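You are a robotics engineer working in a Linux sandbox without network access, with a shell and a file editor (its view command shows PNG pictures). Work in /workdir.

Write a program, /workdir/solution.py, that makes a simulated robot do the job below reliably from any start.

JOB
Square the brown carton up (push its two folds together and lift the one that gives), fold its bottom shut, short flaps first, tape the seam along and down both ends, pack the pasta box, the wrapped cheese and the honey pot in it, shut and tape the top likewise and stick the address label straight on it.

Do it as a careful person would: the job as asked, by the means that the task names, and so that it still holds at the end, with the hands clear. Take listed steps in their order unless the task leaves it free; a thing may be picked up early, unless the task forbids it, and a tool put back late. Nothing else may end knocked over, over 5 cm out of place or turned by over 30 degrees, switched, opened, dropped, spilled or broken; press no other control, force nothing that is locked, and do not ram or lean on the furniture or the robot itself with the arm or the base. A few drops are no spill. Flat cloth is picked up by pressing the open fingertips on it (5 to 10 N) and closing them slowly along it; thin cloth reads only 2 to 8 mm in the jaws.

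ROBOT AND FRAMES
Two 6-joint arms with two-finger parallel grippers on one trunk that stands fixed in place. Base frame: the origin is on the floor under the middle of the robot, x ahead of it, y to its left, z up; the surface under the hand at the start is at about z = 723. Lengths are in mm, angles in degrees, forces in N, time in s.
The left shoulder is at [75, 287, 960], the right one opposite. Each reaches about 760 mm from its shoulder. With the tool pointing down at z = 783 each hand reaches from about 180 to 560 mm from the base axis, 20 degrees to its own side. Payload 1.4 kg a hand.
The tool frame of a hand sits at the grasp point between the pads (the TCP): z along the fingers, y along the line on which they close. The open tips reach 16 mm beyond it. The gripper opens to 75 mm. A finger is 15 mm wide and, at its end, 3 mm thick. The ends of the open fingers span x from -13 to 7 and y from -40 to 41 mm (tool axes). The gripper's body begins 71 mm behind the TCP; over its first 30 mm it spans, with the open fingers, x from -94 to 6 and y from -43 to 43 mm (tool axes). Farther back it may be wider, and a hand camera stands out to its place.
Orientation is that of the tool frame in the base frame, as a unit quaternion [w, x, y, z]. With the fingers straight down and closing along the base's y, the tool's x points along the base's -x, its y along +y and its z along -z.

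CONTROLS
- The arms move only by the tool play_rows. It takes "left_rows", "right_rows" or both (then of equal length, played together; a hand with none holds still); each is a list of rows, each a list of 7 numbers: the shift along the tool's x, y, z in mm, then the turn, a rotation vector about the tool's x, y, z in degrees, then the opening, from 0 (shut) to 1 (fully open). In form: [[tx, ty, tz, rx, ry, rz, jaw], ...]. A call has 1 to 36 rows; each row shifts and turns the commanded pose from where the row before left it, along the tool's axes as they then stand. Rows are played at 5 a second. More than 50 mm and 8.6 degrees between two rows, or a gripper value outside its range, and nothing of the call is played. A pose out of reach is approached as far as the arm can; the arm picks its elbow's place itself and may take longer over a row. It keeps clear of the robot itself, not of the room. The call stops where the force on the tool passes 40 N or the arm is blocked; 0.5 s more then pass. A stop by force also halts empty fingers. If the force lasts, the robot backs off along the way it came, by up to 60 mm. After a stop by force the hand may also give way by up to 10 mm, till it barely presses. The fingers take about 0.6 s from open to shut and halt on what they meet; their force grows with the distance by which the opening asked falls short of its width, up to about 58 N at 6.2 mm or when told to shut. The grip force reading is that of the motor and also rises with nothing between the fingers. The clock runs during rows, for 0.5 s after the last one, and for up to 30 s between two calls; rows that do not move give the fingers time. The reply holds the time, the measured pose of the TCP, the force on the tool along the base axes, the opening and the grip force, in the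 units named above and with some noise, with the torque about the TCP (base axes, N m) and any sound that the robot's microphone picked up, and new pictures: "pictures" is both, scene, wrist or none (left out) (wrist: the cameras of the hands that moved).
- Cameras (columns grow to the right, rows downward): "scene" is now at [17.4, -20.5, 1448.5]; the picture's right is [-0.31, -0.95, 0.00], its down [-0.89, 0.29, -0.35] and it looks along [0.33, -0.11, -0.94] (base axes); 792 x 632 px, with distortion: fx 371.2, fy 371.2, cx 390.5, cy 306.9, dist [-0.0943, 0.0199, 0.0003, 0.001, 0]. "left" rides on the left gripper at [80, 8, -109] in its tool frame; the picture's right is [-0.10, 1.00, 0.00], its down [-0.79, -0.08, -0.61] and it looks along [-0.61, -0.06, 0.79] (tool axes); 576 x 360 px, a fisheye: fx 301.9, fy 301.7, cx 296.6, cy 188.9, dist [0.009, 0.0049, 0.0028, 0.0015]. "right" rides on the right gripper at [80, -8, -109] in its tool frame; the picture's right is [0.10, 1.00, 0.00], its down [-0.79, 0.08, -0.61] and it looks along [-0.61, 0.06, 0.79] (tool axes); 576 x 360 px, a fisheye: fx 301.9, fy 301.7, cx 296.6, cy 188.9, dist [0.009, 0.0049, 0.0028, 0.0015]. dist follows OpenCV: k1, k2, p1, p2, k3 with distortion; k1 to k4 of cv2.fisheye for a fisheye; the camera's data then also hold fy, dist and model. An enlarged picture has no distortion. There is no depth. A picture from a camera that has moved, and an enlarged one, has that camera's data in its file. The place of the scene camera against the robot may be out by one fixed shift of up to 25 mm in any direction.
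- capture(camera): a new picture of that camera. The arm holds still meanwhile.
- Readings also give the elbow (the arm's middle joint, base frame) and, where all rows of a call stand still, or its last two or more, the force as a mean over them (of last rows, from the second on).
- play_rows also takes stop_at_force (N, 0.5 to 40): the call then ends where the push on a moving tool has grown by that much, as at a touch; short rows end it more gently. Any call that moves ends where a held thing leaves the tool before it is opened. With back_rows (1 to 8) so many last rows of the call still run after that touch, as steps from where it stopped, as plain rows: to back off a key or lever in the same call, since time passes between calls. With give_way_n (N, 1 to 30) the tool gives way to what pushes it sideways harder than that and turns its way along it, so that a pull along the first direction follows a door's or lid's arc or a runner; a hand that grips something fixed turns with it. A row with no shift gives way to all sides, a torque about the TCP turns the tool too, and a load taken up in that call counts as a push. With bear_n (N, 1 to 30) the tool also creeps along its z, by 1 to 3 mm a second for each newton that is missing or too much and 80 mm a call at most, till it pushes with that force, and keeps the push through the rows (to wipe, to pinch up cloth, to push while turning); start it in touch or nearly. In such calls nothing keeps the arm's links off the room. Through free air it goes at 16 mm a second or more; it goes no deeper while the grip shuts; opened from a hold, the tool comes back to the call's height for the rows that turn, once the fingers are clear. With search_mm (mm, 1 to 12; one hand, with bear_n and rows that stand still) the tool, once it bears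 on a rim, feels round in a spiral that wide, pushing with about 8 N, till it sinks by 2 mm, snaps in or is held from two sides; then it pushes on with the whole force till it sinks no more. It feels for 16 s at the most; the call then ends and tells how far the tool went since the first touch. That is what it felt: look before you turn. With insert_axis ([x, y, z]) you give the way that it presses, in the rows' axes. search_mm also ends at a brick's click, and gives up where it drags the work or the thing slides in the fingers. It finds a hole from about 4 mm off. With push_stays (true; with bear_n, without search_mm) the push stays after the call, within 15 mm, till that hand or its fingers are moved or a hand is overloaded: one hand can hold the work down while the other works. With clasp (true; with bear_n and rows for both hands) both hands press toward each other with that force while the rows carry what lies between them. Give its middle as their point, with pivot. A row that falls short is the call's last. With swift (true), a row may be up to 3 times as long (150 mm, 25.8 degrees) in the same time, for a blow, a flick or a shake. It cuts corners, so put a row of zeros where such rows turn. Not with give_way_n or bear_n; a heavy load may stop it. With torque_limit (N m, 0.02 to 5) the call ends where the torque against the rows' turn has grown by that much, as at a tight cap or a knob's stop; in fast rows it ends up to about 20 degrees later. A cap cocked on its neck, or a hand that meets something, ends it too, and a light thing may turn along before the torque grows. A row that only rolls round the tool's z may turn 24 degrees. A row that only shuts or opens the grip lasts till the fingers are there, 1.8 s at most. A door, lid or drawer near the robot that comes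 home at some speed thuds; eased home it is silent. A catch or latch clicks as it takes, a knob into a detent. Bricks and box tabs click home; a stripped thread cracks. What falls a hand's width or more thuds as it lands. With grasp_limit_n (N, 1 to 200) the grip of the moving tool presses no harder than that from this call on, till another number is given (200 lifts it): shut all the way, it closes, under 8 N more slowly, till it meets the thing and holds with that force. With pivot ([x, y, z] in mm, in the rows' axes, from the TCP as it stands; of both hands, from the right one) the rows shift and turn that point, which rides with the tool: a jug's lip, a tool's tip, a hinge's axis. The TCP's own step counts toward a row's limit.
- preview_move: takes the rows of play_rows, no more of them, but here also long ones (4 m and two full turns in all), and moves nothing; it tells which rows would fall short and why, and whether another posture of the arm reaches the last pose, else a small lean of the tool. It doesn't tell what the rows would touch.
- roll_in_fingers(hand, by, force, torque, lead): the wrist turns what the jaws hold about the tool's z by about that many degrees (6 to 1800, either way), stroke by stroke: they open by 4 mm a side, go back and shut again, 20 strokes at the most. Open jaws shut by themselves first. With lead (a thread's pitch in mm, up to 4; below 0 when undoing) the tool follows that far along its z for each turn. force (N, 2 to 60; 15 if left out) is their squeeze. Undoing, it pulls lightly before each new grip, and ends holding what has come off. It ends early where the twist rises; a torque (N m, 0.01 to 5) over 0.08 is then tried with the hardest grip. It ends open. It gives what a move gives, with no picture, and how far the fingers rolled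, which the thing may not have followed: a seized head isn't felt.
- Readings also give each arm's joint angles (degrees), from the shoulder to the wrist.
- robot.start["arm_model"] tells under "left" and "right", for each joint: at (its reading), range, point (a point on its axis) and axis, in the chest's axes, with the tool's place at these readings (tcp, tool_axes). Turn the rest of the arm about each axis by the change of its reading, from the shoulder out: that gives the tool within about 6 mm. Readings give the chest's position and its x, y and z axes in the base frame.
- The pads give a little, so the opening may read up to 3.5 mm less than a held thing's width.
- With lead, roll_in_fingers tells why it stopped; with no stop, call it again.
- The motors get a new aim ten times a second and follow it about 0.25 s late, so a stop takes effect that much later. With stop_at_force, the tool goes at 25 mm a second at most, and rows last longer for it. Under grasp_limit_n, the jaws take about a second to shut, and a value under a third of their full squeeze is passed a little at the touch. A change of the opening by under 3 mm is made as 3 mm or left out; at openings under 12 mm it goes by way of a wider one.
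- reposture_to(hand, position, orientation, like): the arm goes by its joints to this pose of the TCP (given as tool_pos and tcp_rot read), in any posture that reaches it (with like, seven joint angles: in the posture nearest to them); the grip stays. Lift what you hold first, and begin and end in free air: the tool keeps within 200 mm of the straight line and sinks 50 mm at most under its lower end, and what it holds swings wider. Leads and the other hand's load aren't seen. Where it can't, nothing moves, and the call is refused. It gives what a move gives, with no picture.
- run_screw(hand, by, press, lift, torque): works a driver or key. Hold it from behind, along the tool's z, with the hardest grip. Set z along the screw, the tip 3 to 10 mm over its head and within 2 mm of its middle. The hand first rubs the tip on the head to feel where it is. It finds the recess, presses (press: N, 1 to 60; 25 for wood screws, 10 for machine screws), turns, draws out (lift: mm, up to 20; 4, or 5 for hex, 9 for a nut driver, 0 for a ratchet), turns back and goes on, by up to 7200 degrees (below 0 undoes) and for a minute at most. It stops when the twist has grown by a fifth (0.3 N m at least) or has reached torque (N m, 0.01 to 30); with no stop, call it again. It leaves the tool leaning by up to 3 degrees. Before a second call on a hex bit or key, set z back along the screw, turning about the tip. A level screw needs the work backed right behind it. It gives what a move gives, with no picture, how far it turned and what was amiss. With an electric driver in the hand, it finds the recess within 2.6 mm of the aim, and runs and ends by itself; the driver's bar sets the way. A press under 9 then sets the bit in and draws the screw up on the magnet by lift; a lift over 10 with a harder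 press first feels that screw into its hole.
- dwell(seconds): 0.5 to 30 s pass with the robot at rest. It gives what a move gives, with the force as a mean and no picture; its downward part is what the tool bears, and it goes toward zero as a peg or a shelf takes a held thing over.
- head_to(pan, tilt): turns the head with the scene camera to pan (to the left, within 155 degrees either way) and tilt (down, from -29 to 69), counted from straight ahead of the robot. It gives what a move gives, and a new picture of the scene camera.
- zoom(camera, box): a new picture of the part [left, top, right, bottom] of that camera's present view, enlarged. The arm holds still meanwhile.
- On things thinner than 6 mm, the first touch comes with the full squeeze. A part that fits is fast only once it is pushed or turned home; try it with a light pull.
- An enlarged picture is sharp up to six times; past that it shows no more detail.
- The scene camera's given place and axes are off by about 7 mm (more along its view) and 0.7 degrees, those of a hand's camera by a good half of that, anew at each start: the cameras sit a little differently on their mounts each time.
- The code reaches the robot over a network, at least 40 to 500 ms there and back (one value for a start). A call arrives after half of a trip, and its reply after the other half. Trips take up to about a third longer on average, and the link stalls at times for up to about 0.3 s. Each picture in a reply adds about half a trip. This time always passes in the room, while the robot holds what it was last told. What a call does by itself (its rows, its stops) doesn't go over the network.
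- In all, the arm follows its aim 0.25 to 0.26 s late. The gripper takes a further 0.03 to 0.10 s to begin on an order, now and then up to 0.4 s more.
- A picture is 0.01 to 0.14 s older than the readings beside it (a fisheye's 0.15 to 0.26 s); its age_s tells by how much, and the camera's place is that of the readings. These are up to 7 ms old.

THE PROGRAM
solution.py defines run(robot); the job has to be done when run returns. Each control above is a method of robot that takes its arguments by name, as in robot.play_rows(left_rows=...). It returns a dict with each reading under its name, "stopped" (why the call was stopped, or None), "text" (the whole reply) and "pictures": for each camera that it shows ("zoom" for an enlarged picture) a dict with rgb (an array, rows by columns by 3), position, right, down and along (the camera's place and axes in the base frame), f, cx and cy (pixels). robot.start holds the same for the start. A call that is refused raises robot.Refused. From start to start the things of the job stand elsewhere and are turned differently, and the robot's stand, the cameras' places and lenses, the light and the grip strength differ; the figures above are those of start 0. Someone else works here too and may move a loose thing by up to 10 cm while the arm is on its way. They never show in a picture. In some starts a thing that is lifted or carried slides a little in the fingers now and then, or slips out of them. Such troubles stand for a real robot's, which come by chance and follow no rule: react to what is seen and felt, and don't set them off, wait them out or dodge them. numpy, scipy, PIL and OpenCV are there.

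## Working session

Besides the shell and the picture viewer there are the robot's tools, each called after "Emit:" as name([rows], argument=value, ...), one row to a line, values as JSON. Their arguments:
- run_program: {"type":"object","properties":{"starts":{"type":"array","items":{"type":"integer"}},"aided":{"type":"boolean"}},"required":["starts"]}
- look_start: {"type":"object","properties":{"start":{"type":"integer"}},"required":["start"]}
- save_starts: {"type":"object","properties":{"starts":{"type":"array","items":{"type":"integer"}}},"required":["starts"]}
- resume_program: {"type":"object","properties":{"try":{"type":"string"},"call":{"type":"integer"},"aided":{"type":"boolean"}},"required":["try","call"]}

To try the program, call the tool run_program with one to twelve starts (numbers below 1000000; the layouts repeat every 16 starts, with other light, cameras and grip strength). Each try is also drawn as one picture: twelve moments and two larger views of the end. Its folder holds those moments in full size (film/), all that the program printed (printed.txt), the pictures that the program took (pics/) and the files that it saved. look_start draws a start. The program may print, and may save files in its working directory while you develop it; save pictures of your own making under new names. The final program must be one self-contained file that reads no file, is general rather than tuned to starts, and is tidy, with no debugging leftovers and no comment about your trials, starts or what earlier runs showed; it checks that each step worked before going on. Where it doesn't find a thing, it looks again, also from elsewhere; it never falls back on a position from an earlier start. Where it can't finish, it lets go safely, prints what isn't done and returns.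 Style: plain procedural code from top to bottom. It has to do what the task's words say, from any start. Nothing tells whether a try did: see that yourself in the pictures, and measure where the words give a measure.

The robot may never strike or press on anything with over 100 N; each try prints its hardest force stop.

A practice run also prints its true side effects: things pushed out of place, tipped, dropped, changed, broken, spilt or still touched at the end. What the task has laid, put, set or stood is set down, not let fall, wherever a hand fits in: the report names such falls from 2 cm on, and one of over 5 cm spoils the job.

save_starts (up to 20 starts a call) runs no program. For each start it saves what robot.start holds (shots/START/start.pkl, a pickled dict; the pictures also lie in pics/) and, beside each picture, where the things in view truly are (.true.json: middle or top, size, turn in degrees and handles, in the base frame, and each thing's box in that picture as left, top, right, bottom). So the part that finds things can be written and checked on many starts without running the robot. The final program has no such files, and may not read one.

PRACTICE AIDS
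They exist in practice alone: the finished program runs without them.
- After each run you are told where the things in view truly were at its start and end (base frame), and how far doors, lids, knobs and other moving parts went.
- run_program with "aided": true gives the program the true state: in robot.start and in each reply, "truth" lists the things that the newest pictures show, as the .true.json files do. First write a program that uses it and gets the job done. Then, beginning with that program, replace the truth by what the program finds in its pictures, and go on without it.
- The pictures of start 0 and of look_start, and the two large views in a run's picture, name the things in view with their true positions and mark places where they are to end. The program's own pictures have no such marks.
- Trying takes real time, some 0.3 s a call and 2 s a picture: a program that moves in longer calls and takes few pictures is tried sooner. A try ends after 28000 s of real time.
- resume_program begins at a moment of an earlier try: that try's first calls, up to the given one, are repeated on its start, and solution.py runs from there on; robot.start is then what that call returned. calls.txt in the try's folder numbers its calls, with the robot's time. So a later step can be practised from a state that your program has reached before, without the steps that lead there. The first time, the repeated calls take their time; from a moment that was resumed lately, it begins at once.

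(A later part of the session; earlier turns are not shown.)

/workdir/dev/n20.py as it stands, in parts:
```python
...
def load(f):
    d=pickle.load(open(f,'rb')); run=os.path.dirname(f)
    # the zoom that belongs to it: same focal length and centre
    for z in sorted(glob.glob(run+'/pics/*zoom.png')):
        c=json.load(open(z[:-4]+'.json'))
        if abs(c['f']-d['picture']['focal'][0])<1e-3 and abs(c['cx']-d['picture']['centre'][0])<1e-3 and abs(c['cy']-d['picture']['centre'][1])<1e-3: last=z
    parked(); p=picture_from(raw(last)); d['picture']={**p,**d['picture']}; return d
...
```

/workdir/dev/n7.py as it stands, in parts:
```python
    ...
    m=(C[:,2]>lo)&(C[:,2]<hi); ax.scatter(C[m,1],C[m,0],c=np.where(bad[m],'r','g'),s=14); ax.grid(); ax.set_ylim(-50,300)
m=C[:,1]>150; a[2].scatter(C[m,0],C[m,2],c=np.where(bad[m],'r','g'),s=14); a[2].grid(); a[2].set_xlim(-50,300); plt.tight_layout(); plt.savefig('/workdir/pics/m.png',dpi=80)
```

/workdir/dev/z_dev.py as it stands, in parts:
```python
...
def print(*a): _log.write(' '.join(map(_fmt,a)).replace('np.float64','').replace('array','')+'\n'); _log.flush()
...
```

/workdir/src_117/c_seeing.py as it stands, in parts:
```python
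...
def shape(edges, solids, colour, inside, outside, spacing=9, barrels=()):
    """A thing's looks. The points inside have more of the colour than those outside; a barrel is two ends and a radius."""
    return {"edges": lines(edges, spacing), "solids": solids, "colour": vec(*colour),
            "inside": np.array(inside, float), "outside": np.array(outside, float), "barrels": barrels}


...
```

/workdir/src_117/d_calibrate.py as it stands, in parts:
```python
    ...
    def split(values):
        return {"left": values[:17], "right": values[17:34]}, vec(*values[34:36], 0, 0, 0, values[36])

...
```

Emit:
run_program(starts=[128,129,130,131,133,135,136,137,138,139,140,143])

```text
start 128: the program ran to its end; ended at 1467 s after 555 calls; force stops 0; side effects: none; picture: runs/117_start128/film.png
truly, at the start (base frame, mm): brown carton middle [355.0, -35.0, 725.0], turned -90.0 degrees; pasta box middle [340.0, 210.0, 750.0], turned -87.0 degrees; brown carton inside top [310.0, -35.0, 806.0], turned -90.0 degrees; wrapped cheese middle [230.0, 200.0, 740.0], turned -147.0 degrees; honey pot middle [317.0, -559.0, 751.0], turned -86.0 degrees; address label middle [480.0, 200.0, 795.0], turned -90.0 degrees; brown carton back bottom flap middle [264.0, -195.0, 734.0], turned to 0.0 degrees (shut 90.0, open 0.0); brown carton back wall middle [355.0, -195.0, 734.0], turned to 178.0 degrees (shut 90.0, open 0.0); brown carton front bottom flap middle [264.0, -35.0, 725.0], turned to 0.0 degrees (shut 90.0, open 0.0); brown carton left bottom flap middle [268.0, 5.0, 731.0], turned to 0.0 degrees (shut 90.0, open 0.0); brown carton left wall middle [355.0, 5.0, 731.0], turned to 2.0 degrees (shut 90.0, open 0.0); brown carton back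 top flap middle [446.0, -195.0, 734.0], turned to 0.0 degrees (shut 90.0, open 0.0); brown carton front top flap middle [446.0, -35.0, 725.0], turned to 0.0 degrees (shut 90.0, open 0.0); brown carton left top flap middle [442.0, 5.0, 731.0], turned to 0.0 degrees (shut 90.0, open 0.0); red tape gun middle [358.0, -420.0, 749.0], turned 0.0 degrees; label feeder middle [506.0, 200.0, 757.0], turned -90.0 degrees
truly, at the end (base frame, mm): brown carton middle [496.0, 56.0, 776.0], turned 14.0 degrees; pasta box middle [548.0, -71.0, 759.0], turned -167.0 degrees; wrapped cheese middle [503.0, -3.0, 751.0], turned -167.0 degrees; address label middle [508.0, 14.0, 829.0], turned -77.0 degrees; red tape gun middle [358.0, -420.0, 749.0], turned 0.0 degrees; carton leaflet middle [649.0, -425.0, 853.0], turned -90.0 degrees
truly, parts that move: brown carton back bottom flap turns from 90 (shut) to 0 (open) degrees: 0 at the start, -5.5 to 91 on the way, 90 at the end; brown carton back wall turns from 90 (shut) to 0 (open) degrees: 178 at the start, 45 to 178 on the way, 89.4 at the end; brown carton front bottom flap turns from 90 (shut) to 0 (open) degrees: 0 at the start, 0 to 90.9 on the way, 90 at the end; brown carton left bottom flap turns from 90 (shut) to 0 (open) degrees: 0 at the start, 0 to 164 on the way, 89.7 at the end; brown carton left wall turns from 90 (shut) to 0 (open) degrees: 2 at the start, 2 to 135 on the way, 90.6 at the end; brown carton back top flap turns from 90 (shut) to 0 (open) degrees: 0 at the start, -51.5 to 90.3 on the way, 90.1 at the end; brown carton front top flap turns from 90 (shut) to 0 (open) degrees: 0 at the start, -53.6 to 90.6 on the way, 90.3 at the end; brown carton left top flap turns from 90 (shut) to 0 (open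) degrees: 0 at the start, 0 to 160.2 on the way, 97.4 at the end
Trouble while packing it: the left hand has lost its hold.
The carton is packed, taped and labelled.

start 129: the program ran to its end; ended at 1438 s after 514 calls; force stops 0; side effects: none; picture: runs/117_start129/film.png
truly, at the start (base frame, mm): brown carton middle [347.0, -33.0, 725.0], turned -71.0 degrees; pasta box middle [466.0, 379.0, 750.0], turned -25.0 degrees; brown carton inside top [305.0, -48.0, 806.0], turned -71.0 degrees; wrapped cheese middle [313.0, 285.0, 740.0], turned -74.0 degrees; honey pot middle [277.0, -519.0, 751.0], turned 102.0 degrees; address label middle [634.0, 184.0, 795.0], turned -87.0 degrees; brown carton front bottom flap middle [261.0, -63.0, 725.0], turned to 0.0 degrees (shut 90.0, open 0.0); brown carton left bottom flap middle [251.0, -24.0, 731.0], turned to 0.0 degrees (shut 90.0, open 0.0); brown carton left wall middle [334.0, 5.0, 731.0], turned to 2.0 degrees (shut 90.0, open 0.0); brown carton back wall middle [400.0, -184.0, 734.0], turned to 178.0 degrees (shut 90.0, open 0.0); brown carton back bottom flap middle [314.0, -214.0, 734.0], turned to 0.0 degrees (shut 90.0, open 0.0); brown carton front top flap middle [433.0, -3.0, 725.0], turned to 0.0 degrees (shut 90.0, open 0.0); brown carton left top flap middle [416.0, 34.0, 731.0], turned to 0.0 degrees (shut 90.0, open 0.0); brown carton back top flap middle [486.0, -154.0, 734.0], turned to 0.0 degrees (shut 90.0, open 0.0); red tape gun middle [406.0, -375.0, 749.0], turned 0.0 degrees
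truly, at the end (base frame, mm): brown carton middle [485.0, 78.0, 775.0], turned 15.0 degrees; wrapped cheese middle [501.0, 19.0, 750.0], turned 14.0 degrees; address label middle [495.0, 36.0, 828.0], turned -77.0 degrees; red tape gun middle [407.0, -375.0, 749.0], turned -1.0 degrees
truly, parts that move: brown carton front bottom flap turns from 90 (shut) to 0 (open) degrees: 0 at the start, 0 to 90.9 on the way, 90 at the end; brown carton left bottom flap turns from 90 (shut) to 0 (open) degrees: 0 at the start, 0 to 161.6 on the way, 89.7 at the end; brown carton left wall turns from 90 (shut) to 0 (open) degrees: 2 at the start, 2 to 135 on the way, 90.4 at the end; brown carton back wall turns from 90 (shut) to 0 (open) degrees: 178 at the start, 45 to 178 on the way, 89.6 at the end; brown carton back bottom flap turns from 90 (shut) to 0 (open) degrees: 0 at the start, -5.4 to 90.8 on the way, 90 at the end; brown carton front top flap turns from 90 (shut) to 0 (open) degrees: 0 at the start, -51.7 to 90.6 on the way, 90.3 at the end; brown carton left top flap turns from 90 (shut) to 0 (open) degrees: 0 at the start, -2 to 157.5 on the way, 95.9 at the end; brown carton back top flap turns from 90 (shut) to 0 (open) degrees: 0 at the start, -52 to 90.3 on the way, 90.1 at the end
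The carton is packed, taped and labelled.

start 130: the program ran to its end; ended at 1432 s after 530 calls; force stops 0; side effects: none; picture: runs/117_start130/film.png
truly, at the start (base frame, mm): pasta box middle [483.0, 317.0, 750.0], turned 14.0 degrees; brown carton inside top [503.0, 112.0, 806.0], turned -116.0 degrees; wrapped cheese middle [380.0, 429.0, 740.0], turned -72.0 degrees; honey pot middle [539.0, -402.0, 751.0], turned 1.0 degrees; address label middle [729.0, 291.0, 795.0], turned -79.0 degrees; brown carton right bottom flap middle [378.0, -50.0, 728.0], turned to -0.0 degrees (shut 90.0, open 0.0); brown carton back bottom flap middle [392.0, -12.0, 734.0], turned to 0.0 degrees (shut 90.0, open 0.0); brown carton back wall middle [474.0, -52.0, 734.0], turned to 178.0 degrees (shut 90.0, open 0.0); brown carton front bottom flap middle [461.0, 132.0, 725.0], turned to 0.0 degrees (shut 90.0, open 0.0); brown carton left bottom flap middle [482.0, 166.0, 731.0], turned to 0.0 degrees (shut 90.0, open 0.0); brown carton back top flap middle [556.0, -91.0, 734.0], turned to 0.0 degrees (shut 90.0, open 0.0); brown carton left wall middle [561.0, 128.0, 731.0], turned to 2.0 degrees (shut 90.0, open 0.0); red tape gun middle [519.0, -293.0, 749.0], turned -1.0 degrees; brown carton front top flap middle [626.0, 53.0, 725.0], turned to 0.0 degrees (shut 90.0, open 0.0); brown carton left top flap middle [639.0, 90.0, 731.0], turned to 0.0 degrees (shut 90.0, open 0.0)
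truly, at the end (base frame, mm): brown carton middle [483.0, 129.0, 775.0], turned 19.0 degrees; wrapped cheese middle [500.0, 71.0, 750.0], turned 19.0 degrees; address label middle [495.0, 88.0, 828.0], turned -74.0 degrees; red tape gun middle [518.0, -295.0, 749.0], turned -1.0 degrees
truly, parts that move: brown carton right bottom flap turns from 90 (shut) to 0 (open) degrees: -0 at the start, -0.7 to 160.9 on the way, 89.7 at the end; brown carton back bottom flap turns from 90 (shut) to 0 (open) degrees: 0 at the start, -4.9 to 90.7 on the way, 90 at the end; brown carton back wall turns from 90 (shut) to 0 (open) degrees: 178 at the start, 45 to 178 on the way, 88.9 at the end; brown carton front bottom flap turns from 90 (shut) to 0 (open) degrees: 0 at the start, 0 to 90.7 on the way, 90 at the end; brown carton left bottom flap turns from 90 (shut) to 0 (open) degrees: 0 at the start, -1.2 to 161.7 on the way, 89.7 at the end; brown carton back top flap turns from 90 (shut) to 0 (open) degrees: 0 at the start, -49.7 to 90.3 on the way, 90.1 at the end; brown carton left wall turns from 90 (shut) to 0 (open) degrees: 2 at the start, 2 to 135 on the way, 91.1 at the end; brown carton front top flap turns from 90 (shut) to 0 (open) degrees: 0 at the start, -47.6 to 90.5 on the way, 90.3 at the end
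The carton is packed, taped and labelled.

start 131: the program ran to its end; ended at 1565 s after 531 calls; force stops 0; side effects: none; picture: runs/117_start131/film.png
truly, at the start (base frame, mm): pasta box middle [572.0, 415.0, 750.0], turned 106.0 degrees; brown carton inside top [463.0, 145.0, 806.0], turned -100.0 degrees; wrapped cheese middle [368.0, 443.0, 740.0], turned 52.0 degrees; honey pot middle [415.0, -390.0, 751.0], turned -172.0 degrees; address label middle [760.0, 305.0, 795.0], turned -84.0 degrees; brown carton back bottom flap middle [388.0, -4.0, 734.0], turned to 0.0 degrees (shut 90.0, open 0.0); brown carton left bottom flap middle [428.0, 192.0, 731.0], turned to 0.0 degrees (shut 90.0, open 0.0); brown carton front bottom flap middle [417.0, 153.0, 725.0], turned to 0.0 degrees (shut 90.0, open 0.0); brown carton back wall middle [478.0, -21.0, 734.0], turned to 178.0 degrees (shut 90.0, open 0.0); brown carton left wall middle [514.0, 176.0, 731.0], turned to 2.0 degrees (shut 90.0, open 0.0); brown carton back top flap middle [568.0, -37.0, 734.0], turned to 0.0 degrees (shut 90.0, open 0.0); brown carton left top flap middle [600.0, 161.0, 731.0], turned to 0.0 degrees (shut 90.0, open 0.0); red tape gun middle [524.0, -251.0, 749.0], turned -4.0 degrees; brown carton front top flap middle [596.0, 120.0, 725.0], turned to 0.0 degrees (shut 90.0, open 0.0)
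truly, at the end (base frame, mm): brown carton middle [500.0, 136.0, 775.0], turned 14.0 degrees; wrapped cheese middle [515.0, 77.0, 750.0], turned 14.0 degrees; address label middle [513.0, 98.0, 828.0], turned -76.0 degrees; red tape gun middle [526.0, -252.0, 749.0], turned -5.0 degrees
truly, parts that move: brown carton back bottom flap turns from 90 (shut) to 0 (open) degrees: 0 at the start, -4.8 to 90.8 on the way, 90 at the end; brown carton left bottom flap turns from 90 (shut) to 0 (open) degrees: 0 at the start, -0.7 to 162.9 on the way, 89.7 at the end; brown carton front bottom flap turns from 90 (shut) to 0 (open) degrees: 0 at the start, 0 to 90.8 on the way, 90 at the end; brown carton back wall turns from 90 (shut) to 0 (open) degrees: 178 at the start, 45 to 178 on the way, 92.4 at the end; brown carton left wall turns from 90 (shut) to 0 (open) degrees: 2 at the start, 2 to 135 on the way, 87.6 at the end; brown carton back top flap turns from 90 (shut) to 0 (open) degrees: 0 at the start, -50.6 to 90.3 on the way, 90.1 at the end; brown carton left top flap turns from 90 (shut) to 0 (open) degrees: 0 at the start, -3.1 to 162.6 on the way, 99.2 at the end; brown carton front top flap turns from 90 (shut) to 0 (open) degrees: 0 at the start, -50.7 to 90.5 on the way, 90.3 at the end
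The carton is packed, taped and labelled.

start 133: the program ran to its end; ended at 1274 s after 498 calls; force stops 0; side effects: none; picture: runs/117_start133/film.png
truly, at the start (base frame, mm): brown carton middle [347.0, 25.0, 725.0], turned -69.0 degrees; pasta box middle [386.0, 386.0, 750.0], turned -60.0 degrees; brown carton inside top [306.0, 9.0, 806.0], turned -69.0 degrees; wrapped cheese middle [281.0, 316.0, 740.0], turned -72.0 degrees; honey pot middle [280.0, -481.0, 751.0], turned 53.0 degrees; address label middle [569.0, 312.0, 795.0], turned -81.0 degrees; brown carton front bottom flap middle [262.0, -8.0, 725.0], turned to 0.0 degrees (shut 90.0, open 0.0); brown carton left bottom flap middle [251.0, 30.0, 731.0], turned to 0.0 degrees (shut 90.0, open 0.0); brown carton back bottom flap middle [321.0, -157.0, 734.0], turned to 0.0 degrees (shut 90.0, open 0.0); brown carton left wall middle [333.0, 62.0, 731.0], turned to 2.0 degrees (shut 90.0, open 0.0); brown carton back wall middle [406.0, -124.0, 734.0], turned to 178.0 degrees (shut 90.0, open 0.0); brown carton front top flap middle [432.0, 58.0, 725.0], turned to 0.0 degrees (shut 90.0, open 0.0); brown carton left top flap middle [414.0, 94.0, 731.0], turned to 0.0 degrees (shut 90.0, open 0.0); brown carton back top flap middle [491.0, -90.0, 734.0], turned to 0.0 degrees (shut 90.0, open 0.0); red tape gun middle [411.0, -343.0, 749.0], turned -4.0 degrees
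truly, at the end (base frame, mm): brown carton middle [491.0, 139.0, 775.0], turned 17.0 degrees; wrapped cheese middle [506.0, 80.0, 750.0], turned 17.0 degrees; address label middle [500.0, 98.0, 828.0], turned -74.0 degrees; red tape gun middle [410.0, -342.0, 749.0], turned -4.0 degrees; label feeder middle [595.0, 316.0, 757.0], turned -81.0 degrees
truly, parts that move: brown carton front bottom flap turns from 90 (shut) to 0 (open) degrees: 0 at the start, 0 to 90.8 on the way, 90 at the end; brown carton left bottom flap turns from 90 (shut) to 0 (open) degrees: 0 at the start, 0 to 161.4 on the way, 89.7 at the end; brown carton back bottom flap turns from 90 (shut) to 0 (open) degrees: 0 at the start, -7.2 to 90.6 on the way, 90 at the end; brown carton left wall turns from 90 (shut) to 0 (open) degrees: 2 at the start, 2 to 135 on the way, 91.2 at the end; brown carton back wall turns from 90 (shut) to 0 (open) degrees: 178 at the start, 45 to 178 on the way, 88.8 at the end; brown carton front top flap turns from 90 (shut) to 0 (open) degrees: 0 at the start, -51.4 to 90.6 on the way, 90.3 at the end; brown carton left top flap turns from 90 (shut) to 0 (open) degrees: 0 at the start, -3.7 to 163.3 on the way, 99.6 at the end; brown carton back top flap turns from 90 (shut) to 0 (open) degrees: 0 at the start, -49.6 to 90.3 on the way, 90.1 at the end
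The carton is packed, taped and labelled.

start 135: the program ran to its end; ended at 1440 s after 542 calls; force stops 0; side effects: none; picture: runs/117_start135/film.png
truly, at the start (base frame, mm): brown carton middle [317.0, 16.0, 725.0], turned -84.0 degrees; pasta box middle [403.0, 271.0, 750.0], turned 16.0 degrees; brown carton inside top [273.0, 11.0, 806.0], turned -84.0 degrees; wrapped cheese middle [271.0, 322.0, 740.0], turned -164.0 degrees; honey pot middle [339.0, -452.0, 751.0], turned 59.0 degrees; address label middle [564.0, 333.0, 795.0], turned -112.0 degrees; brown carton back bottom flap middle [243.0, -153.0, 734.0], turned to 0.0 degrees (shut 90.0, open 0.0); brown carton back wall middle [334.0, -143.0, 734.0], turned to 178.0 degrees (shut 90.0, open 0.0); brown carton front bottom flap middle [226.0, 6.0, 725.0], turned to 0.0 degrees (shut 90.0, open 0.0); brown carton left bottom flap middle [226.0, 47.0, 731.0], turned to 0.0 degrees (shut 90.0, open 0.0); brown carton left wall middle [313.0, 56.0, 731.0], turned to 2.0 degrees (shut 90.0, open 0.0); brown carton back top flap middle [425.0, -133.0, 734.0], turned to 0.0 degrees (shut 90.0, open 0.0); brown carton left top flap middle [400.0, 65.0, 731.0], turned to 0.0 degrees (shut 90.0, open 0.0); brown carton front top flap middle [408.0, 26.0, 725.0], turned to 0.0 degrees (shut 90.0, open 0.0); label feeder middle [588.0, 324.0, 757.0], turned -112.0 degrees; red tape gun middle [408.0, -320.0, 749.0], turned 0.0 degrees
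truly, at the end (base frame, mm): brown carton middle [495.0, 136.0, 775.0], turned 18.0 degrees; wrapped cheese middle [506.0, 76.0, 750.0], turned -163.0 degrees; address label middle [510.0, 96.0, 828.0], turned -74.0 degrees; red tape gun middle [414.0, -322.0, 749.0], turned -1.0 degrees; label feeder middle [588.0, 324.0, 757.0], turned -112.0 degrees
truly, parts that move: brown carton back bottom flap turns from 90 (shut) to 0 (open) degrees: 0 at the start, -5 to 90.8 on the way, 90 at the end; brown carton back wall turns from 90 (shut) to 0 (open) degrees: 178 at the start, 45 to 178 on the way, 90.3 at the end; brown carton front bottom flap turns from 90 (shut) to 0 (open) degrees: 0 at the start, 0 to 90.9 on the way, 90 at the end; brown carton left bottom flap turns from 90 (shut) to 0 (open) degrees: 0 at the start, -0.4 to 160 on the way, 89.7 at the end; brown carton left wall turns from 90 (shut) to 0 (open) degrees: 2 at the start, 2 to 135 on the way, 89.7 at the end; brown carton back top flap turns from 90 (shut) to 0 (open) degrees: 0 at the start, -47 to 90.3 on the way, 90.1 at the end; brown carton left top flap turns from 90 (shut) to 0 (open) degrees: 0 at the start, 0 to 159 on the way, 96.9 at the end; brown carton front top flap turns from 90 (shut) to 0 (open) degrees: 0 at the start, -49.4 to 90.7 on the way, 90.3 at the end
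Trouble while taping its top: the right hand has lost its hold.
The carton is packed, taped and labelled.

start 136: the program ran to its end; ended at 1435 s after 525 calls; force stops 0; side effects: none; picture: runs/117_start136/film.png
truly, at the start (base frame, mm): brown carton middle [505.0, 115.0, 725.0], turned -90.0 degrees; pasta box middle [392.0, 477.0, 750.0], turned -6.0 degrees; brown carton inside top [460.0, 115.0, 806.0], turned -90.0 degrees; wrapped cheese middle [414.0, 325.0, 740.0], turned -175.0 degrees; honey pot middle [376.0, -453.0, 751.0], turned 50.0 degrees; address label middle [630.0, 350.0, 795.0], turned -90.0 degrees; brown carton back bottom flap middle [414.0, -45.0, 734.0], turned to 0.0 degrees (shut 90.0, open 0.0); brown carton left bottom flap middle [418.0, 155.0, 731.0], turned to 0.0 degrees (shut 90.0, open 0.0); brown carton front bottom flap middle [414.0, 115.0, 725.0], turned to 0.0 degrees (shut 90.0, open 0.0); brown carton back wall middle [505.0, -45.0, 734.0], turned to 178.0 degrees (shut 90.0, open 0.0); brown carton left wall middle [505.0, 155.0, 731.0], turned to 2.0 degrees (shut 90.0, open 0.0); label feeder middle [656.0, 350.0, 757.0], turned -90.0 degrees; brown carton left top flap middle [592.0, 155.0, 731.0], turned to 0.0 degrees (shut 90.0, open 0.0); brown carton back top flap middle [596.0, -45.0, 734.0], turned to 0.0 degrees (shut 90.0, open 0.0); brown carton front top flap middle [596.0, 115.0, 725.0], turned to 0.0 degrees (shut 90.0, open 0.0); red tape gun middle [508.0, -270.0, 749.0], turned 0.0 degrees
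truly, at the end (base frame, mm): brown carton middle [482.0, 133.0, 775.0], turned 15.0 degrees; wrapped cheese middle [498.0, 75.0, 750.0], turned -164.0 degrees; address label middle [495.0, 93.0, 828.0], turned -75.0 degrees; red tape gun middle [508.0, -269.0, 749.0], turned 0.0 degrees
truly, parts that move: brown carton back bottom flap turns from 90 (shut) to 0 (open) degrees: 0 at the start, -4.7 to 90.9 on the way, 90 at the end; brown carton left bottom flap turns from 90 (shut) to 0 (open) degrees: 0 at the start, 0 to 165 on the way, 89.7 at the end; brown carton front bottom flap turns from 90 (shut) to 0 (open) degrees: 0 at the start, 0 to 91 on the way, 90 at the end; brown carton back wall turns from 90 (shut) to 0 (open) degrees: 178 at the start, 45.1 to 178 on the way, 90.8 at the end; brown carton left wall turns from 90 (shut) to 0 (open) degrees: 2 at the start, 2 to 134.9 on the way, 89.2 at the end; brown carton left top flap turns from 90 (shut) to 0 (open) degrees: 0 at the start, -4 to 161.6 on the way, 98.6 at the end; brown carton back top flap turns from 90 (shut) to 0 (open) degrees: 0 at the start, -50.4 to 90.3 on the way, 90.1 at the end; brown carton front top flap turns from 90 (shut) to 0 (open) degrees: 0 at the start, -54.7 to 90.7 on the way, 90.3 at the end
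The carton is packed, taped and labelled.

start 137: the program ran to its end; ended at 1386 s after 542 calls; force stops 0; side effects: none; picture: runs/117_start137/film.png
truly, at the start (base frame, mm): brown carton middle [466.0, 163.0, 725.0], turned -81.0 degrees; pasta box middle [534.0, 461.0, 750.0], turned 21.0 degrees; brown carton inside top [422.0, 156.0, 806.0], turned -81.0 degrees; wrapped cheese middle [392.0, 469.0, 740.0], turned 20.0 degrees; honey pot middle [387.0, -392.0, 751.0], turned -165.0 degrees; address label middle [647.0, 389.0, 795.0], turned -94.0 degrees; brown carton back bottom flap middle [401.0, -10.0, 734.0], turned to 0.0 degrees (shut 90.0, open 0.0); brown carton front bottom flap middle [376.0, 148.0, 725.0], turned to 0.0 degrees (shut 90.0, open 0.0); brown carton left bottom flap middle [373.0, 188.0, 731.0], turned to 0.0 degrees (shut 90.0, open 0.0); brown carton back wall middle [492.0, 5.0, 734.0], turned to 178.0 degrees (shut 90.0, open 0.0); brown carton left wall middle [459.0, 202.0, 731.0], turned to 2.0 degrees (shut 90.0, open 0.0); brown carton left top flap middle [546.0, 217.0, 731.0], turned to 0.0 degrees (shut 90.0, open 0.0); brown carton front top flap middle [556.0, 178.0, 725.0], turned to 0.0 degrees (shut 90.0, open 0.0); label feeder middle [673.0, 388.0, 757.0], turned -94.0 degrees; brown carton back top flap middle [582.0, 20.0, 734.0], turned to 0.0 degrees (shut 90.0, open 0.0); red tape gun middle [528.0, -228.0, 749.0], turned 1.0 degrees
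truly, at the end (base frame, mm): brown carton middle [495.0, 137.0, 775.0], turned 14.0 degrees; wrapped cheese middle [509.0, 80.0, 750.0], turned 14.0 degrees; address label middle [510.0, 99.0, 828.0], turned -77.0 degrees
truly, parts that move: brown carton back bottom flap turns from 90 (shut) to 0 (open) degrees: 0 at the start, -4.6 to 90.7 on the way, 90 at the end; brown carton front bottom flap turns from 90 (shut) to 0 (open) degrees: 0 at the start, 0 to 90.7 on the way, 90 at the end; brown carton left bottom flap turns from 90 (shut) to 0 (open) degrees: 0 at the start, 0 to 161.5 on the way, 89.7 at the end; brown carton back wall turns from 90 (shut) to 0 (open) degrees: 178 at the start, 45 to 178 on the way, 91.7 at the end; brown carton left wall turns from 90 (shut) to 0 (open) degrees: 2 at the start, 2 to 135 on the way, 88.3 at the end; brown carton left top flap turns from 90 (shut) to 0 (open) degrees: 0 at the start, -4.3 to 162.9 on the way, 99.4 at the end; brown carton front top flap turns from 90 (shut) to 0 (open) degrees: 0 at the start, -48.3 to 90.4 on the way, 90.3 at the end; brown carton back top flap turns from 90 (shut) to 0 (open) degrees: 0 at the start, -51 to 90.3 on the way, 90.1 at the end
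The carton is packed, taped and labelled.

start 138: the program ran to its end; ended at 1321 s after 515 calls; force stops 0; side effects: none; picture: runs/117_start138/film.png
truly, at the start (base frame, mm): brown carton middle [451.0, 112.0, 725.0], turned -91.0 degrees; pasta box middle [517.0, 396.0, 750.0], turned 133.0 degrees; brown carton inside top [407.0, 114.0, 806.0], turned -91.0 degrees; wrapped cheese middle [321.0, 364.0, 740.0], turned 144.0 degrees; honey pot middle [398.0, -456.0, 751.0], turned 46.0 degrees; address label middle [665.0, 279.0, 795.0], turned -112.0 degrees; brown carton back bottom flap middle [356.0, -45.0, 734.0], turned to 0.0 degrees (shut 90.0, open 0.0); brown carton left bottom flap middle [365.0, 155.0, 731.0], turned to 0.0 degrees (shut 90.0, open 0.0); brown carton left wall middle [452.0, 153.0, 731.0], turned to 2.0 degrees (shut 90.0, open 0.0); brown carton front bottom flap middle [360.0, 115.0, 725.0], turned to 0.0 degrees (shut 90.0, open 0.0); brown carton back wall middle [448.0, -47.0, 734.0], turned to 178.0 degrees (shut 90.0, open 0.0); brown carton left top flap middle [540.0, 150.0, 731.0], turned to 0.0 degrees (shut 90.0, open 0.0); brown carton front top flap middle [543.0, 110.0, 725.0], turned to 0.0 degrees (shut 90.0, open 0.0); brown carton back top flap middle [539.0, -50.0, 734.0], turned to 0.0 degrees (shut 90.0, open 0.0); label feeder middle [689.0, 269.0, 757.0], turned -112.0 degrees; red tape gun middle [443.0, -330.0, 749.0], turned 4.0 degrees
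truly, at the end (base frame, mm): brown carton middle [481.0, 132.0, 775.0], turned 16.0 degrees; wrapped cheese middle [497.0, 73.0, 750.0], turned -163.0 degrees; address label middle [496.0, 90.0, 828.0], turned -73.0 degrees; red tape gun middle [445.0, -331.0, 749.0], turned 4.0 degrees
truly, parts that move: brown carton back bottom flap turns from 90 (shut) to 0 (open) degrees: 0 at the start, -6.2 to 90.8 on the way, 90 at the end; brown carton left bottom flap turns from 90 (shut) to 0 (open) degrees: 0 at the start, 0 to 161.6 on the way, 89.7 at the end; brown carton left wall turns from 90 (shut) to 0 (open) degrees: 2 at the start, 2 to 135 on the way, 89 at the end; brown carton front bottom flap turns from 90 (shut) to 0 (open) degrees: 0 at the start, 0 to 90.8 on the way, 90 at the end; brown carton back wall turns from 90 (shut) to 0 (open) degrees: 178 at the start, 45 to 178 on the way, 91 at the end; brown carton left top flap turns from 90 (shut) to 0 (open) degrees: 0 at the start, -3.4 to 160.9 on the way, 98.2 at the end; brown carton front top flap turns from 90 (shut) to 0 (open) degrees: 0 at the start, -51.7 to 90.7 on the way, 90.3 at the end; brown carton back top flap turns from 90 (shut) to 0 (open) degrees: 0 at the start, -47.7 to 90.3 on the way, 90.1 at the end
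The carton is packed, taped and labelled.

start 139: the program ran to its end; ended at 1386 s after 521 calls; force stops 0; side effects: none; picture: runs/117_start139/film.png
truly, at the start (base frame, mm): brown carton middle [423.0, 155.0, 725.0], turned -75.0 degrees; pasta box middle [380.0, 426.0, 750.0], turned 135.0 degrees; brown carton inside top [380.0, 144.0, 806.0], turned -75.0 degrees; wrapped cheese middle [404.0, 553.0, 740.0], turned 29.0 degrees; honey pot middle [355.0, -373.0, 751.0], turned -99.0 degrees; address label middle [521.0, 421.0, 795.0], turned -115.0 degrees; brown carton back bottom flap middle [376.0, -23.0, 734.0], turned to 0.0 degrees (shut 90.0, open 0.0); brown carton front bottom flap middle [334.0, 131.0, 725.0], turned to 0.0 degrees (shut 90.0, open 0.0); brown carton left bottom flap middle [328.0, 171.0, 731.0], turned to 0.0 degrees (shut 90.0, open 0.0); brown carton back wall middle [464.0, 1.0, 734.0], turned to 178.0 degrees (shut 90.0, open 0.0); brown carton left wall middle [412.0, 194.0, 731.0], turned to 2.0 degrees (shut 90.0, open 0.0); red tape gun middle [400.0, -229.0, 749.0], turned 3.0 degrees; brown carton back top flap middle [552.0, 24.0, 734.0], turned to 0.0 degrees (shut 90.0, open 0.0); brown carton front top flap middle [511.0, 179.0, 725.0], turned to 0.0 degrees (shut 90.0, open 0.0); brown carton left top flap middle [497.0, 216.0, 731.0], turned to 0.0 degrees (shut 90.0, open 0.0)
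truly, at the end (base frame, mm): brown carton middle [490.0, 139.0, 775.0], turned 19.0 degrees; wrapped cheese middle [504.0, 80.0, 750.0], turned 19.0 degrees; address label middle [499.0, 102.0, 828.0], turned -70.0 degrees; label feeder middle [545.0, 410.0, 757.0], turned -115.0 degrees; red tape gun middle [403.0, -230.0, 749.0], turned 3.0 degrees
truly, parts that move: brown carton back bottom flap turns from 90 (shut) to 0 (open) degrees: 0 at the start, -5.6 to 90.6 on the way, 90 at the end; brown carton front bottom flap turns from 90 (shut) to 0 (open) degrees: 0 at the start, 0 to 90.7 on the way, 90 at the end; brown carton left bottom flap turns from 90 (shut) to 0 (open) degrees: 0 at the start, 0 to 160.7 on the way, 89.7 at the end; brown carton back wall turns from 90 (shut) to 0 (open) degrees: 178 at the start, 45 to 178 on the way, 88.7 at the end; brown carton left wall turns from 90 (shut) to 0 (open) degrees: 2 at the start, 2 to 135 on the way, 91.3 at the end; brown carton back top flap turns from 90 (shut) to 0 (open) degrees: 0 at the start, -51 to 90.3 on the way, 90.2 at the end; brown carton front top flap turns from 90 (shut) to 0 (open) degrees: 0 at the start, -51.8 to 90.5 on the way, 90.3 at the end; brown carton left top flap turns from 90 (shut) to 0 (open) degrees: 0 at the start, -5.5 to 165.2 on the way, 100.9 at the end
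The carton is packed, taped and labelled.

start 140: the program ran to its end; ended at 1326 s after 502 calls; force stops 0; side effects: none; picture: runs/117_start140/film.png
truly, at the start (base frame, mm): brown carton middle [450.0, 67.0, 725.0], turned -87.0 degrees; pasta box middle [507.0, 426.0, 750.0], turned 89.0 degrees; brown carton inside top [406.0, 65.0, 806.0], turned -87.0 degrees; wrapped cheese middle [390.0, 324.0, 740.0], turned -136.0 degrees; honey pot middle [480.0, -476.0, 751.0], turned -87.0 degrees; address label middle [664.0, 313.0, 795.0], turned -95.0 degrees; brown carton back bottom flap middle [368.0, -97.0, 734.0], turned to 0.0 degrees (shut 90.0, open 0.0); brown carton back wall middle [459.0, -92.0, 734.0], turned to 178.0 degrees (shut 90.0, open 0.0); brown carton front bottom flap middle [359.0, 62.0, 725.0], turned to 0.0 degrees (shut 90.0, open 0.0); brown carton left bottom flap middle [361.0, 102.0, 731.0], turned to 0.0 degrees (shut 90.0, open 0.0); brown carton back top flap middle [550.0, -88.0, 734.0], turned to 0.0 degrees (shut 90.0, open 0.0); brown carton left wall middle [448.0, 107.0, 731.0], turned to 2.0 degrees (shut 90.0, open 0.0); brown carton front top flap middle [541.0, 72.0, 725.0], turned to 0.0 degrees (shut 90.0, open 0.0); brown carton left top flap middle [535.0, 112.0, 731.0], turned to 0.0 degrees (shut 90.0, open 0.0); red tape gun middle [489.0, -322.0, 749.0], turned 0.0 degrees
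truly, at the end (base frame, mm): brown carton middle [489.0, 126.0, 775.0], turned 17.0 degrees; wrapped cheese middle [504.0, 66.0, 750.0], turned -163.0 degrees; address label middle [501.0, 84.0, 828.0], turned -74.0 degrees; red tape gun middle [488.0, -322.0, 749.0], turned 0.0 degrees
truly, parts that move: brown carton back bottom flap turns from 90 (shut) to 0 (open) degrees: 0 at the start, -5.2 to 90.9 on the way, 90 at the end; brown carton back wall turns from 90 (shut) to 0 (open) degrees: 178 at the start, 45 to 178 on the way, 89.6 at the end; brown carton front bottom flap turns from 90 (shut) to 0 (open) degrees: 0 at the start, 0 to 90.9 on the way, 90 at the end; brown carton left bottom flap turns from 90 (shut) to 0 (open) degrees: 0 at the start, 0 to 160.5 on the way, 89.7 at the end; brown carton back top flap turns from 90 (shut) to 0 (open) degrees: 0 at the start, -48.6 to 90.3 on the way, 90.1 at the end; brown carton left wall turns from 90 (shut) to 0 (open) degrees: 2 at the start, 2 to 135 on the way, 90.4 at the end; brown carton front top flap turns from 90 (shut) to 0 (open) degrees: 0 at the start, -47.3 to 90.6 on the way, 90.3 at the end; brown carton left top flap turns from 90 (shut) to 0 (open) degrees: 0 at the start, -3.8 to 163.9 on the way, 100.1 at the end
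The carton is packed, taped and labelled.

start 143: the program ran to its end; ended at 1474 s after 526 calls; force stops 0; side effects: none; picture: runs/117_start143/film.png
truly, at the start (base frame, mm): pasta box middle [294.0, 333.0, 750.0], turned 56.0 degrees; brown carton inside top [389.0, 115.0, 806.0], turned -98.0 degrees; wrapped cheese middle [317.0, 467.0, 740.0], turned -90.0 degrees; honey pot middle [435.0, -445.0, 751.0], turned 113.0 degrees; address label middle [511.0, 359.0, 795.0], turned -82.0 degrees; brown carton back bottom flap middle [322.0, -37.0, 734.0], turned to 0.0 degrees (shut 90.0, open 0.0); brown carton left bottom flap middle [352.0, 160.0, 731.0], turned to 0.0 degrees (shut 90.0, open 0.0); brown carton back wall middle [412.0, -49.0, 734.0], turned to 178.0 degrees (shut 90.0, open 0.0); brown carton front bottom flap middle [343.0, 121.0, 725.0], turned to 0.0 degrees (shut 90.0, open 0.0); brown carton left wall middle [439.0, 149.0, 731.0], turned to 2.0 degrees (shut 90.0, open 0.0); brown carton back top flap middle [503.0, -62.0, 734.0], turned to 0.0 degrees (shut 90.0, open 0.0); label feeder middle [537.0, 363.0, 757.0], turned -82.0 degrees; brown carton left top flap middle [526.0, 137.0, 731.0], turned to 0.0 degrees (shut 90.0, open 0.0); brown carton front top flap middle [524.0, 97.0, 725.0], turned to 0.0 degrees (shut 90.0, open 0.0); red tape gun middle [429.0, -296.0, 749.0], turned -1.0 degrees
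truly, at the end (base frame, mm): brown carton middle [487.0, 136.0, 775.0], turned 16.0 degrees; wrapped cheese middle [498.0, 76.0, 750.0], turned -164.0 degrees; address label middle [497.0, 95.0, 828.0], turned -74.0 degrees; label feeder middle [537.0, 363.0, 757.0], turned -82.0 degrees; red tape gun middle [429.0, -297.0, 749.0], turned -1.0 degrees
truly, parts that move: brown carton back bottom flap turns from 90 (shut) to 0 (open) degrees: 0 at the start, -5 to 90.8 on the way, 90 at the end; brown carton left bottom flap turns from 90 (shut) to 0 (open) degrees: 0 at the start, -0.7 to 162.3 on the way, 89.7 at the end; brown carton back wall turns from 90 (shut) to 0 (open) degrees: 178 at the start, 45 to 178 on the way, 89.1 at the end; brown carton front bottom flap turns from 90 (shut) to 0 (open) degrees: 0 at the start, 0 to 90.8 on the way, 90 at the end; brown carton left wall turns from 90 (shut) to 0 (open) degrees: 2 at the start, 2 to 135 on the way, 90.9 at the end; brown carton back top flap turns from 90 (shut) to 0 (open) degrees: 0 at the start, -50.4 to 90.3 on the way, 90.1 at the end; brown carton left top flap turns from 90 (shut) to 0 (open) degrees: 0 at the start, -6.2 to 159.8 on the way, 97.4 at the end; brown carton front top flap turns from 90 (shut) to 0 (open) degrees: 0 at the start, -51.1 to 90.6 on the way, 90.3 at the end
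The carton is packed, taped and labelled.
```

```bash
cd /workdir && python3 -c "
import cv2
im=cv2.imread('runs/117_start128/film.png'); print(im.shape)"; ls runs/117_start128/film runs/117_start128/pics | tail -22 | tr '\n' ' '
```

```text
(1000, 1280, 3)
536_zoom.json 536_zoom.png 545_right.json 545_right.png 546_zoom.json 546_zoom.png 574_zoom.json 574_zoom.png 575_zoom.json 575_zoom.png 576_zoom.json 576_zoom.png 577_zoom.json 577_zoom.png 579_zoom.json 579_zoom.png 587_zoom.json 587_zoom.png 608_zoom.json 608_zoom.png 609_zoom.json 609_zoom.png 
```

View /workdir/runs/117_start128/film.png

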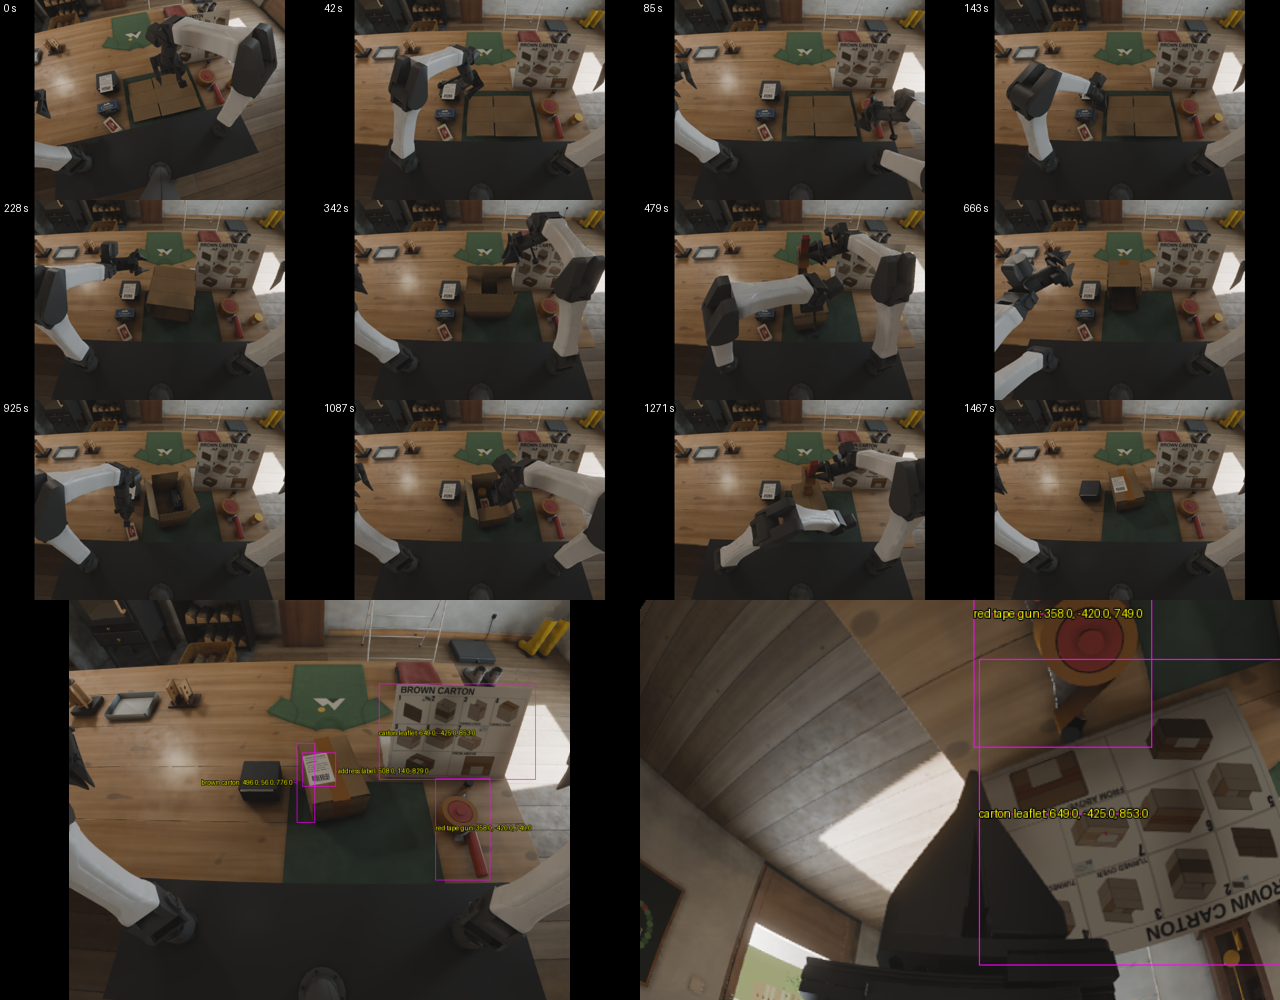

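```bash
cd /workdir && python3 - <<'E'
import glob,json,numpy as np
d='runs/117_start129'
o=[]
for f in sorted(glob.glob(d+'/pics/*.json')):
    c=json.load(open(f)); n=f.split('/')[-1][:-5]
    o.append(n[:5]+(':%d'%c['f'] if 'zoom' in n else ''))
print(' '.join(o[18:]))
E
grep -n "def scene_picture" -A16 src/c_seeing.py
```

```text
043_r 045_r 048_r 051_r 053_r 056_r 058_r 061_r 063_r 066_r 068_z:861 069_s 070_z:574 071_z:1997 072_z:574 073_z:1985 074_z:883 076_z:1817 077_z:689 078_z:2077 079_z:862 080_z:1065 081_z:861 093_z:861 097_z:852 127_z:803 131_z:801 143_z:751 146_z:753 160_z:753 163_z:751 176_z:740 179_z:737 192_z:737 193_z:862 194_z:1065 196_r 201_r 203_r 205_z:737 210_z:737 213_r 237_z:810 245_r 246_z:813 278_z:820 279_z:1206 283_z:810 295_z:808 298_z:807 310_z:810 313_z:809 320_z:809 321_z:574 322_z:1981 324_l 327_l 333_z:810 345_z:810 346_z:1733 353_z:574 354_z:1985 356_l 359_l 364_z:810 373_z:810 374_z:1688 375_z:689 376_z:2077 378_r 381_r 388_z:810 402_z:810 403_z:1811 405_z:810 417_z:810 420_z:810 436_z:810 449_z:810 450_z:862 451_z:1060 453_r 459_r 461_r 463_z:810 467_z:810 470_r 491_z:881 499_r 500_z:881 528_z:878 529_z:1312 530_z:883 531_z:1817 533_z:1829 543_z:881 567_z:881 568_z:1421
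42:def scene_picture(place, half):
43-    """An enlarged picture from the scene camera that reaches `half` mm to either side of a place."""
44-    whole = WORLD["view"]
45-    reach = np.minimum(half * whole["focal"][0] / ((place - whole["eye"]) @ whole["axes"][:, 2]), whole["size"] / 2 - 1)
46-    middle = np.clip(project(whole, place), reach, whole["size"] - reach)
47-    box = [int(v) for v in (*(middle - reach), *(middle + reach))]
48-    return picture_from(call("zoom", camera="scene", box=box)["pictures"]["zoom"])
49-
50-
51-def hand_picture(hand):
52-    return picture_from(call("capture", camera=hand)["pictures"][hand], hand)
53-
54-
55-def in_view(picture, points, solids):
56-    """Which points are in the picture, and behind neither the solids nor the robot."""
57-    pixels, rays = project(picture, points), points - picture["eye"]
58-    seen = (pixels > 3).all(1) & (pixels < picture["size"] - 4).all(1) & (rays @ picture["axes"][:, 2] > 10)
```

```bash
cd /workdir && cat > dev/ends.py <<'E'
"ends.py RUN : bottom tape / packed / end close-ups of every start of an unaided run -> pics/m.png (m2.png)"
import glob,json,sys,cv2,numpy as np
rows=[]
for d in sorted(glob.glob(f'/workdir/runs/{sys.argv[1]}_start*')):
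    Z=[(f[:-5]+'.png',json.load(open(f))['f']) for f in sorted(glob.glob(d+'/pics/*zoom.json'))]
    ratio=[(Z[i][0],Z[i][1]/Z[i-1][1],Z[i-1][1]) for i in range(1,len(Z))]
    tape=[p for p,r,b in ratio if 1.44<r<1.53 and 760<b<950]; ins=[p for p,r,b in ratio if 2.0<r<2.35 and 740<b<860 and p<(tape[-1] if tape else 'z')]
    pick=[tape[0] if tape else None, ins[-1] if ins else None, Z[-1][0]]
    ims=[]
    for p in pick:
        im=cv2.imread(p) if p else np.zeros((632,632,3),np.uint8); h,w=im.shape[:2]; s=min(h,w); im=im[(h-s)//2:(h+s)//2,(w-s)//2:(w+s)//2]
        im=cv2.resize(im,(250,250),interpolation=cv2.INTER_AREA); im=(255*np.clip(im/max(np.percentile(im,99),1),0,1)**0.7).astype(np.uint8)
        cv2.putText(im,d.split('start')[1]+' '+(p.split('/')[-1][:3] if p else ''),(3,14),0,0.5,(0,255,255)); ims.append(im)
    rows.append(np.hstack(ims))
rows+=[rows[0]*0]*(len(rows)%2)
cv2.imwrite('/workdir/pics/m.png',np.vstack([np.hstack(rows[i:i+2]) for i in range(0,len(rows),2)]))
E
python3 dev/ends.py 117
```

```text
(no output)
```

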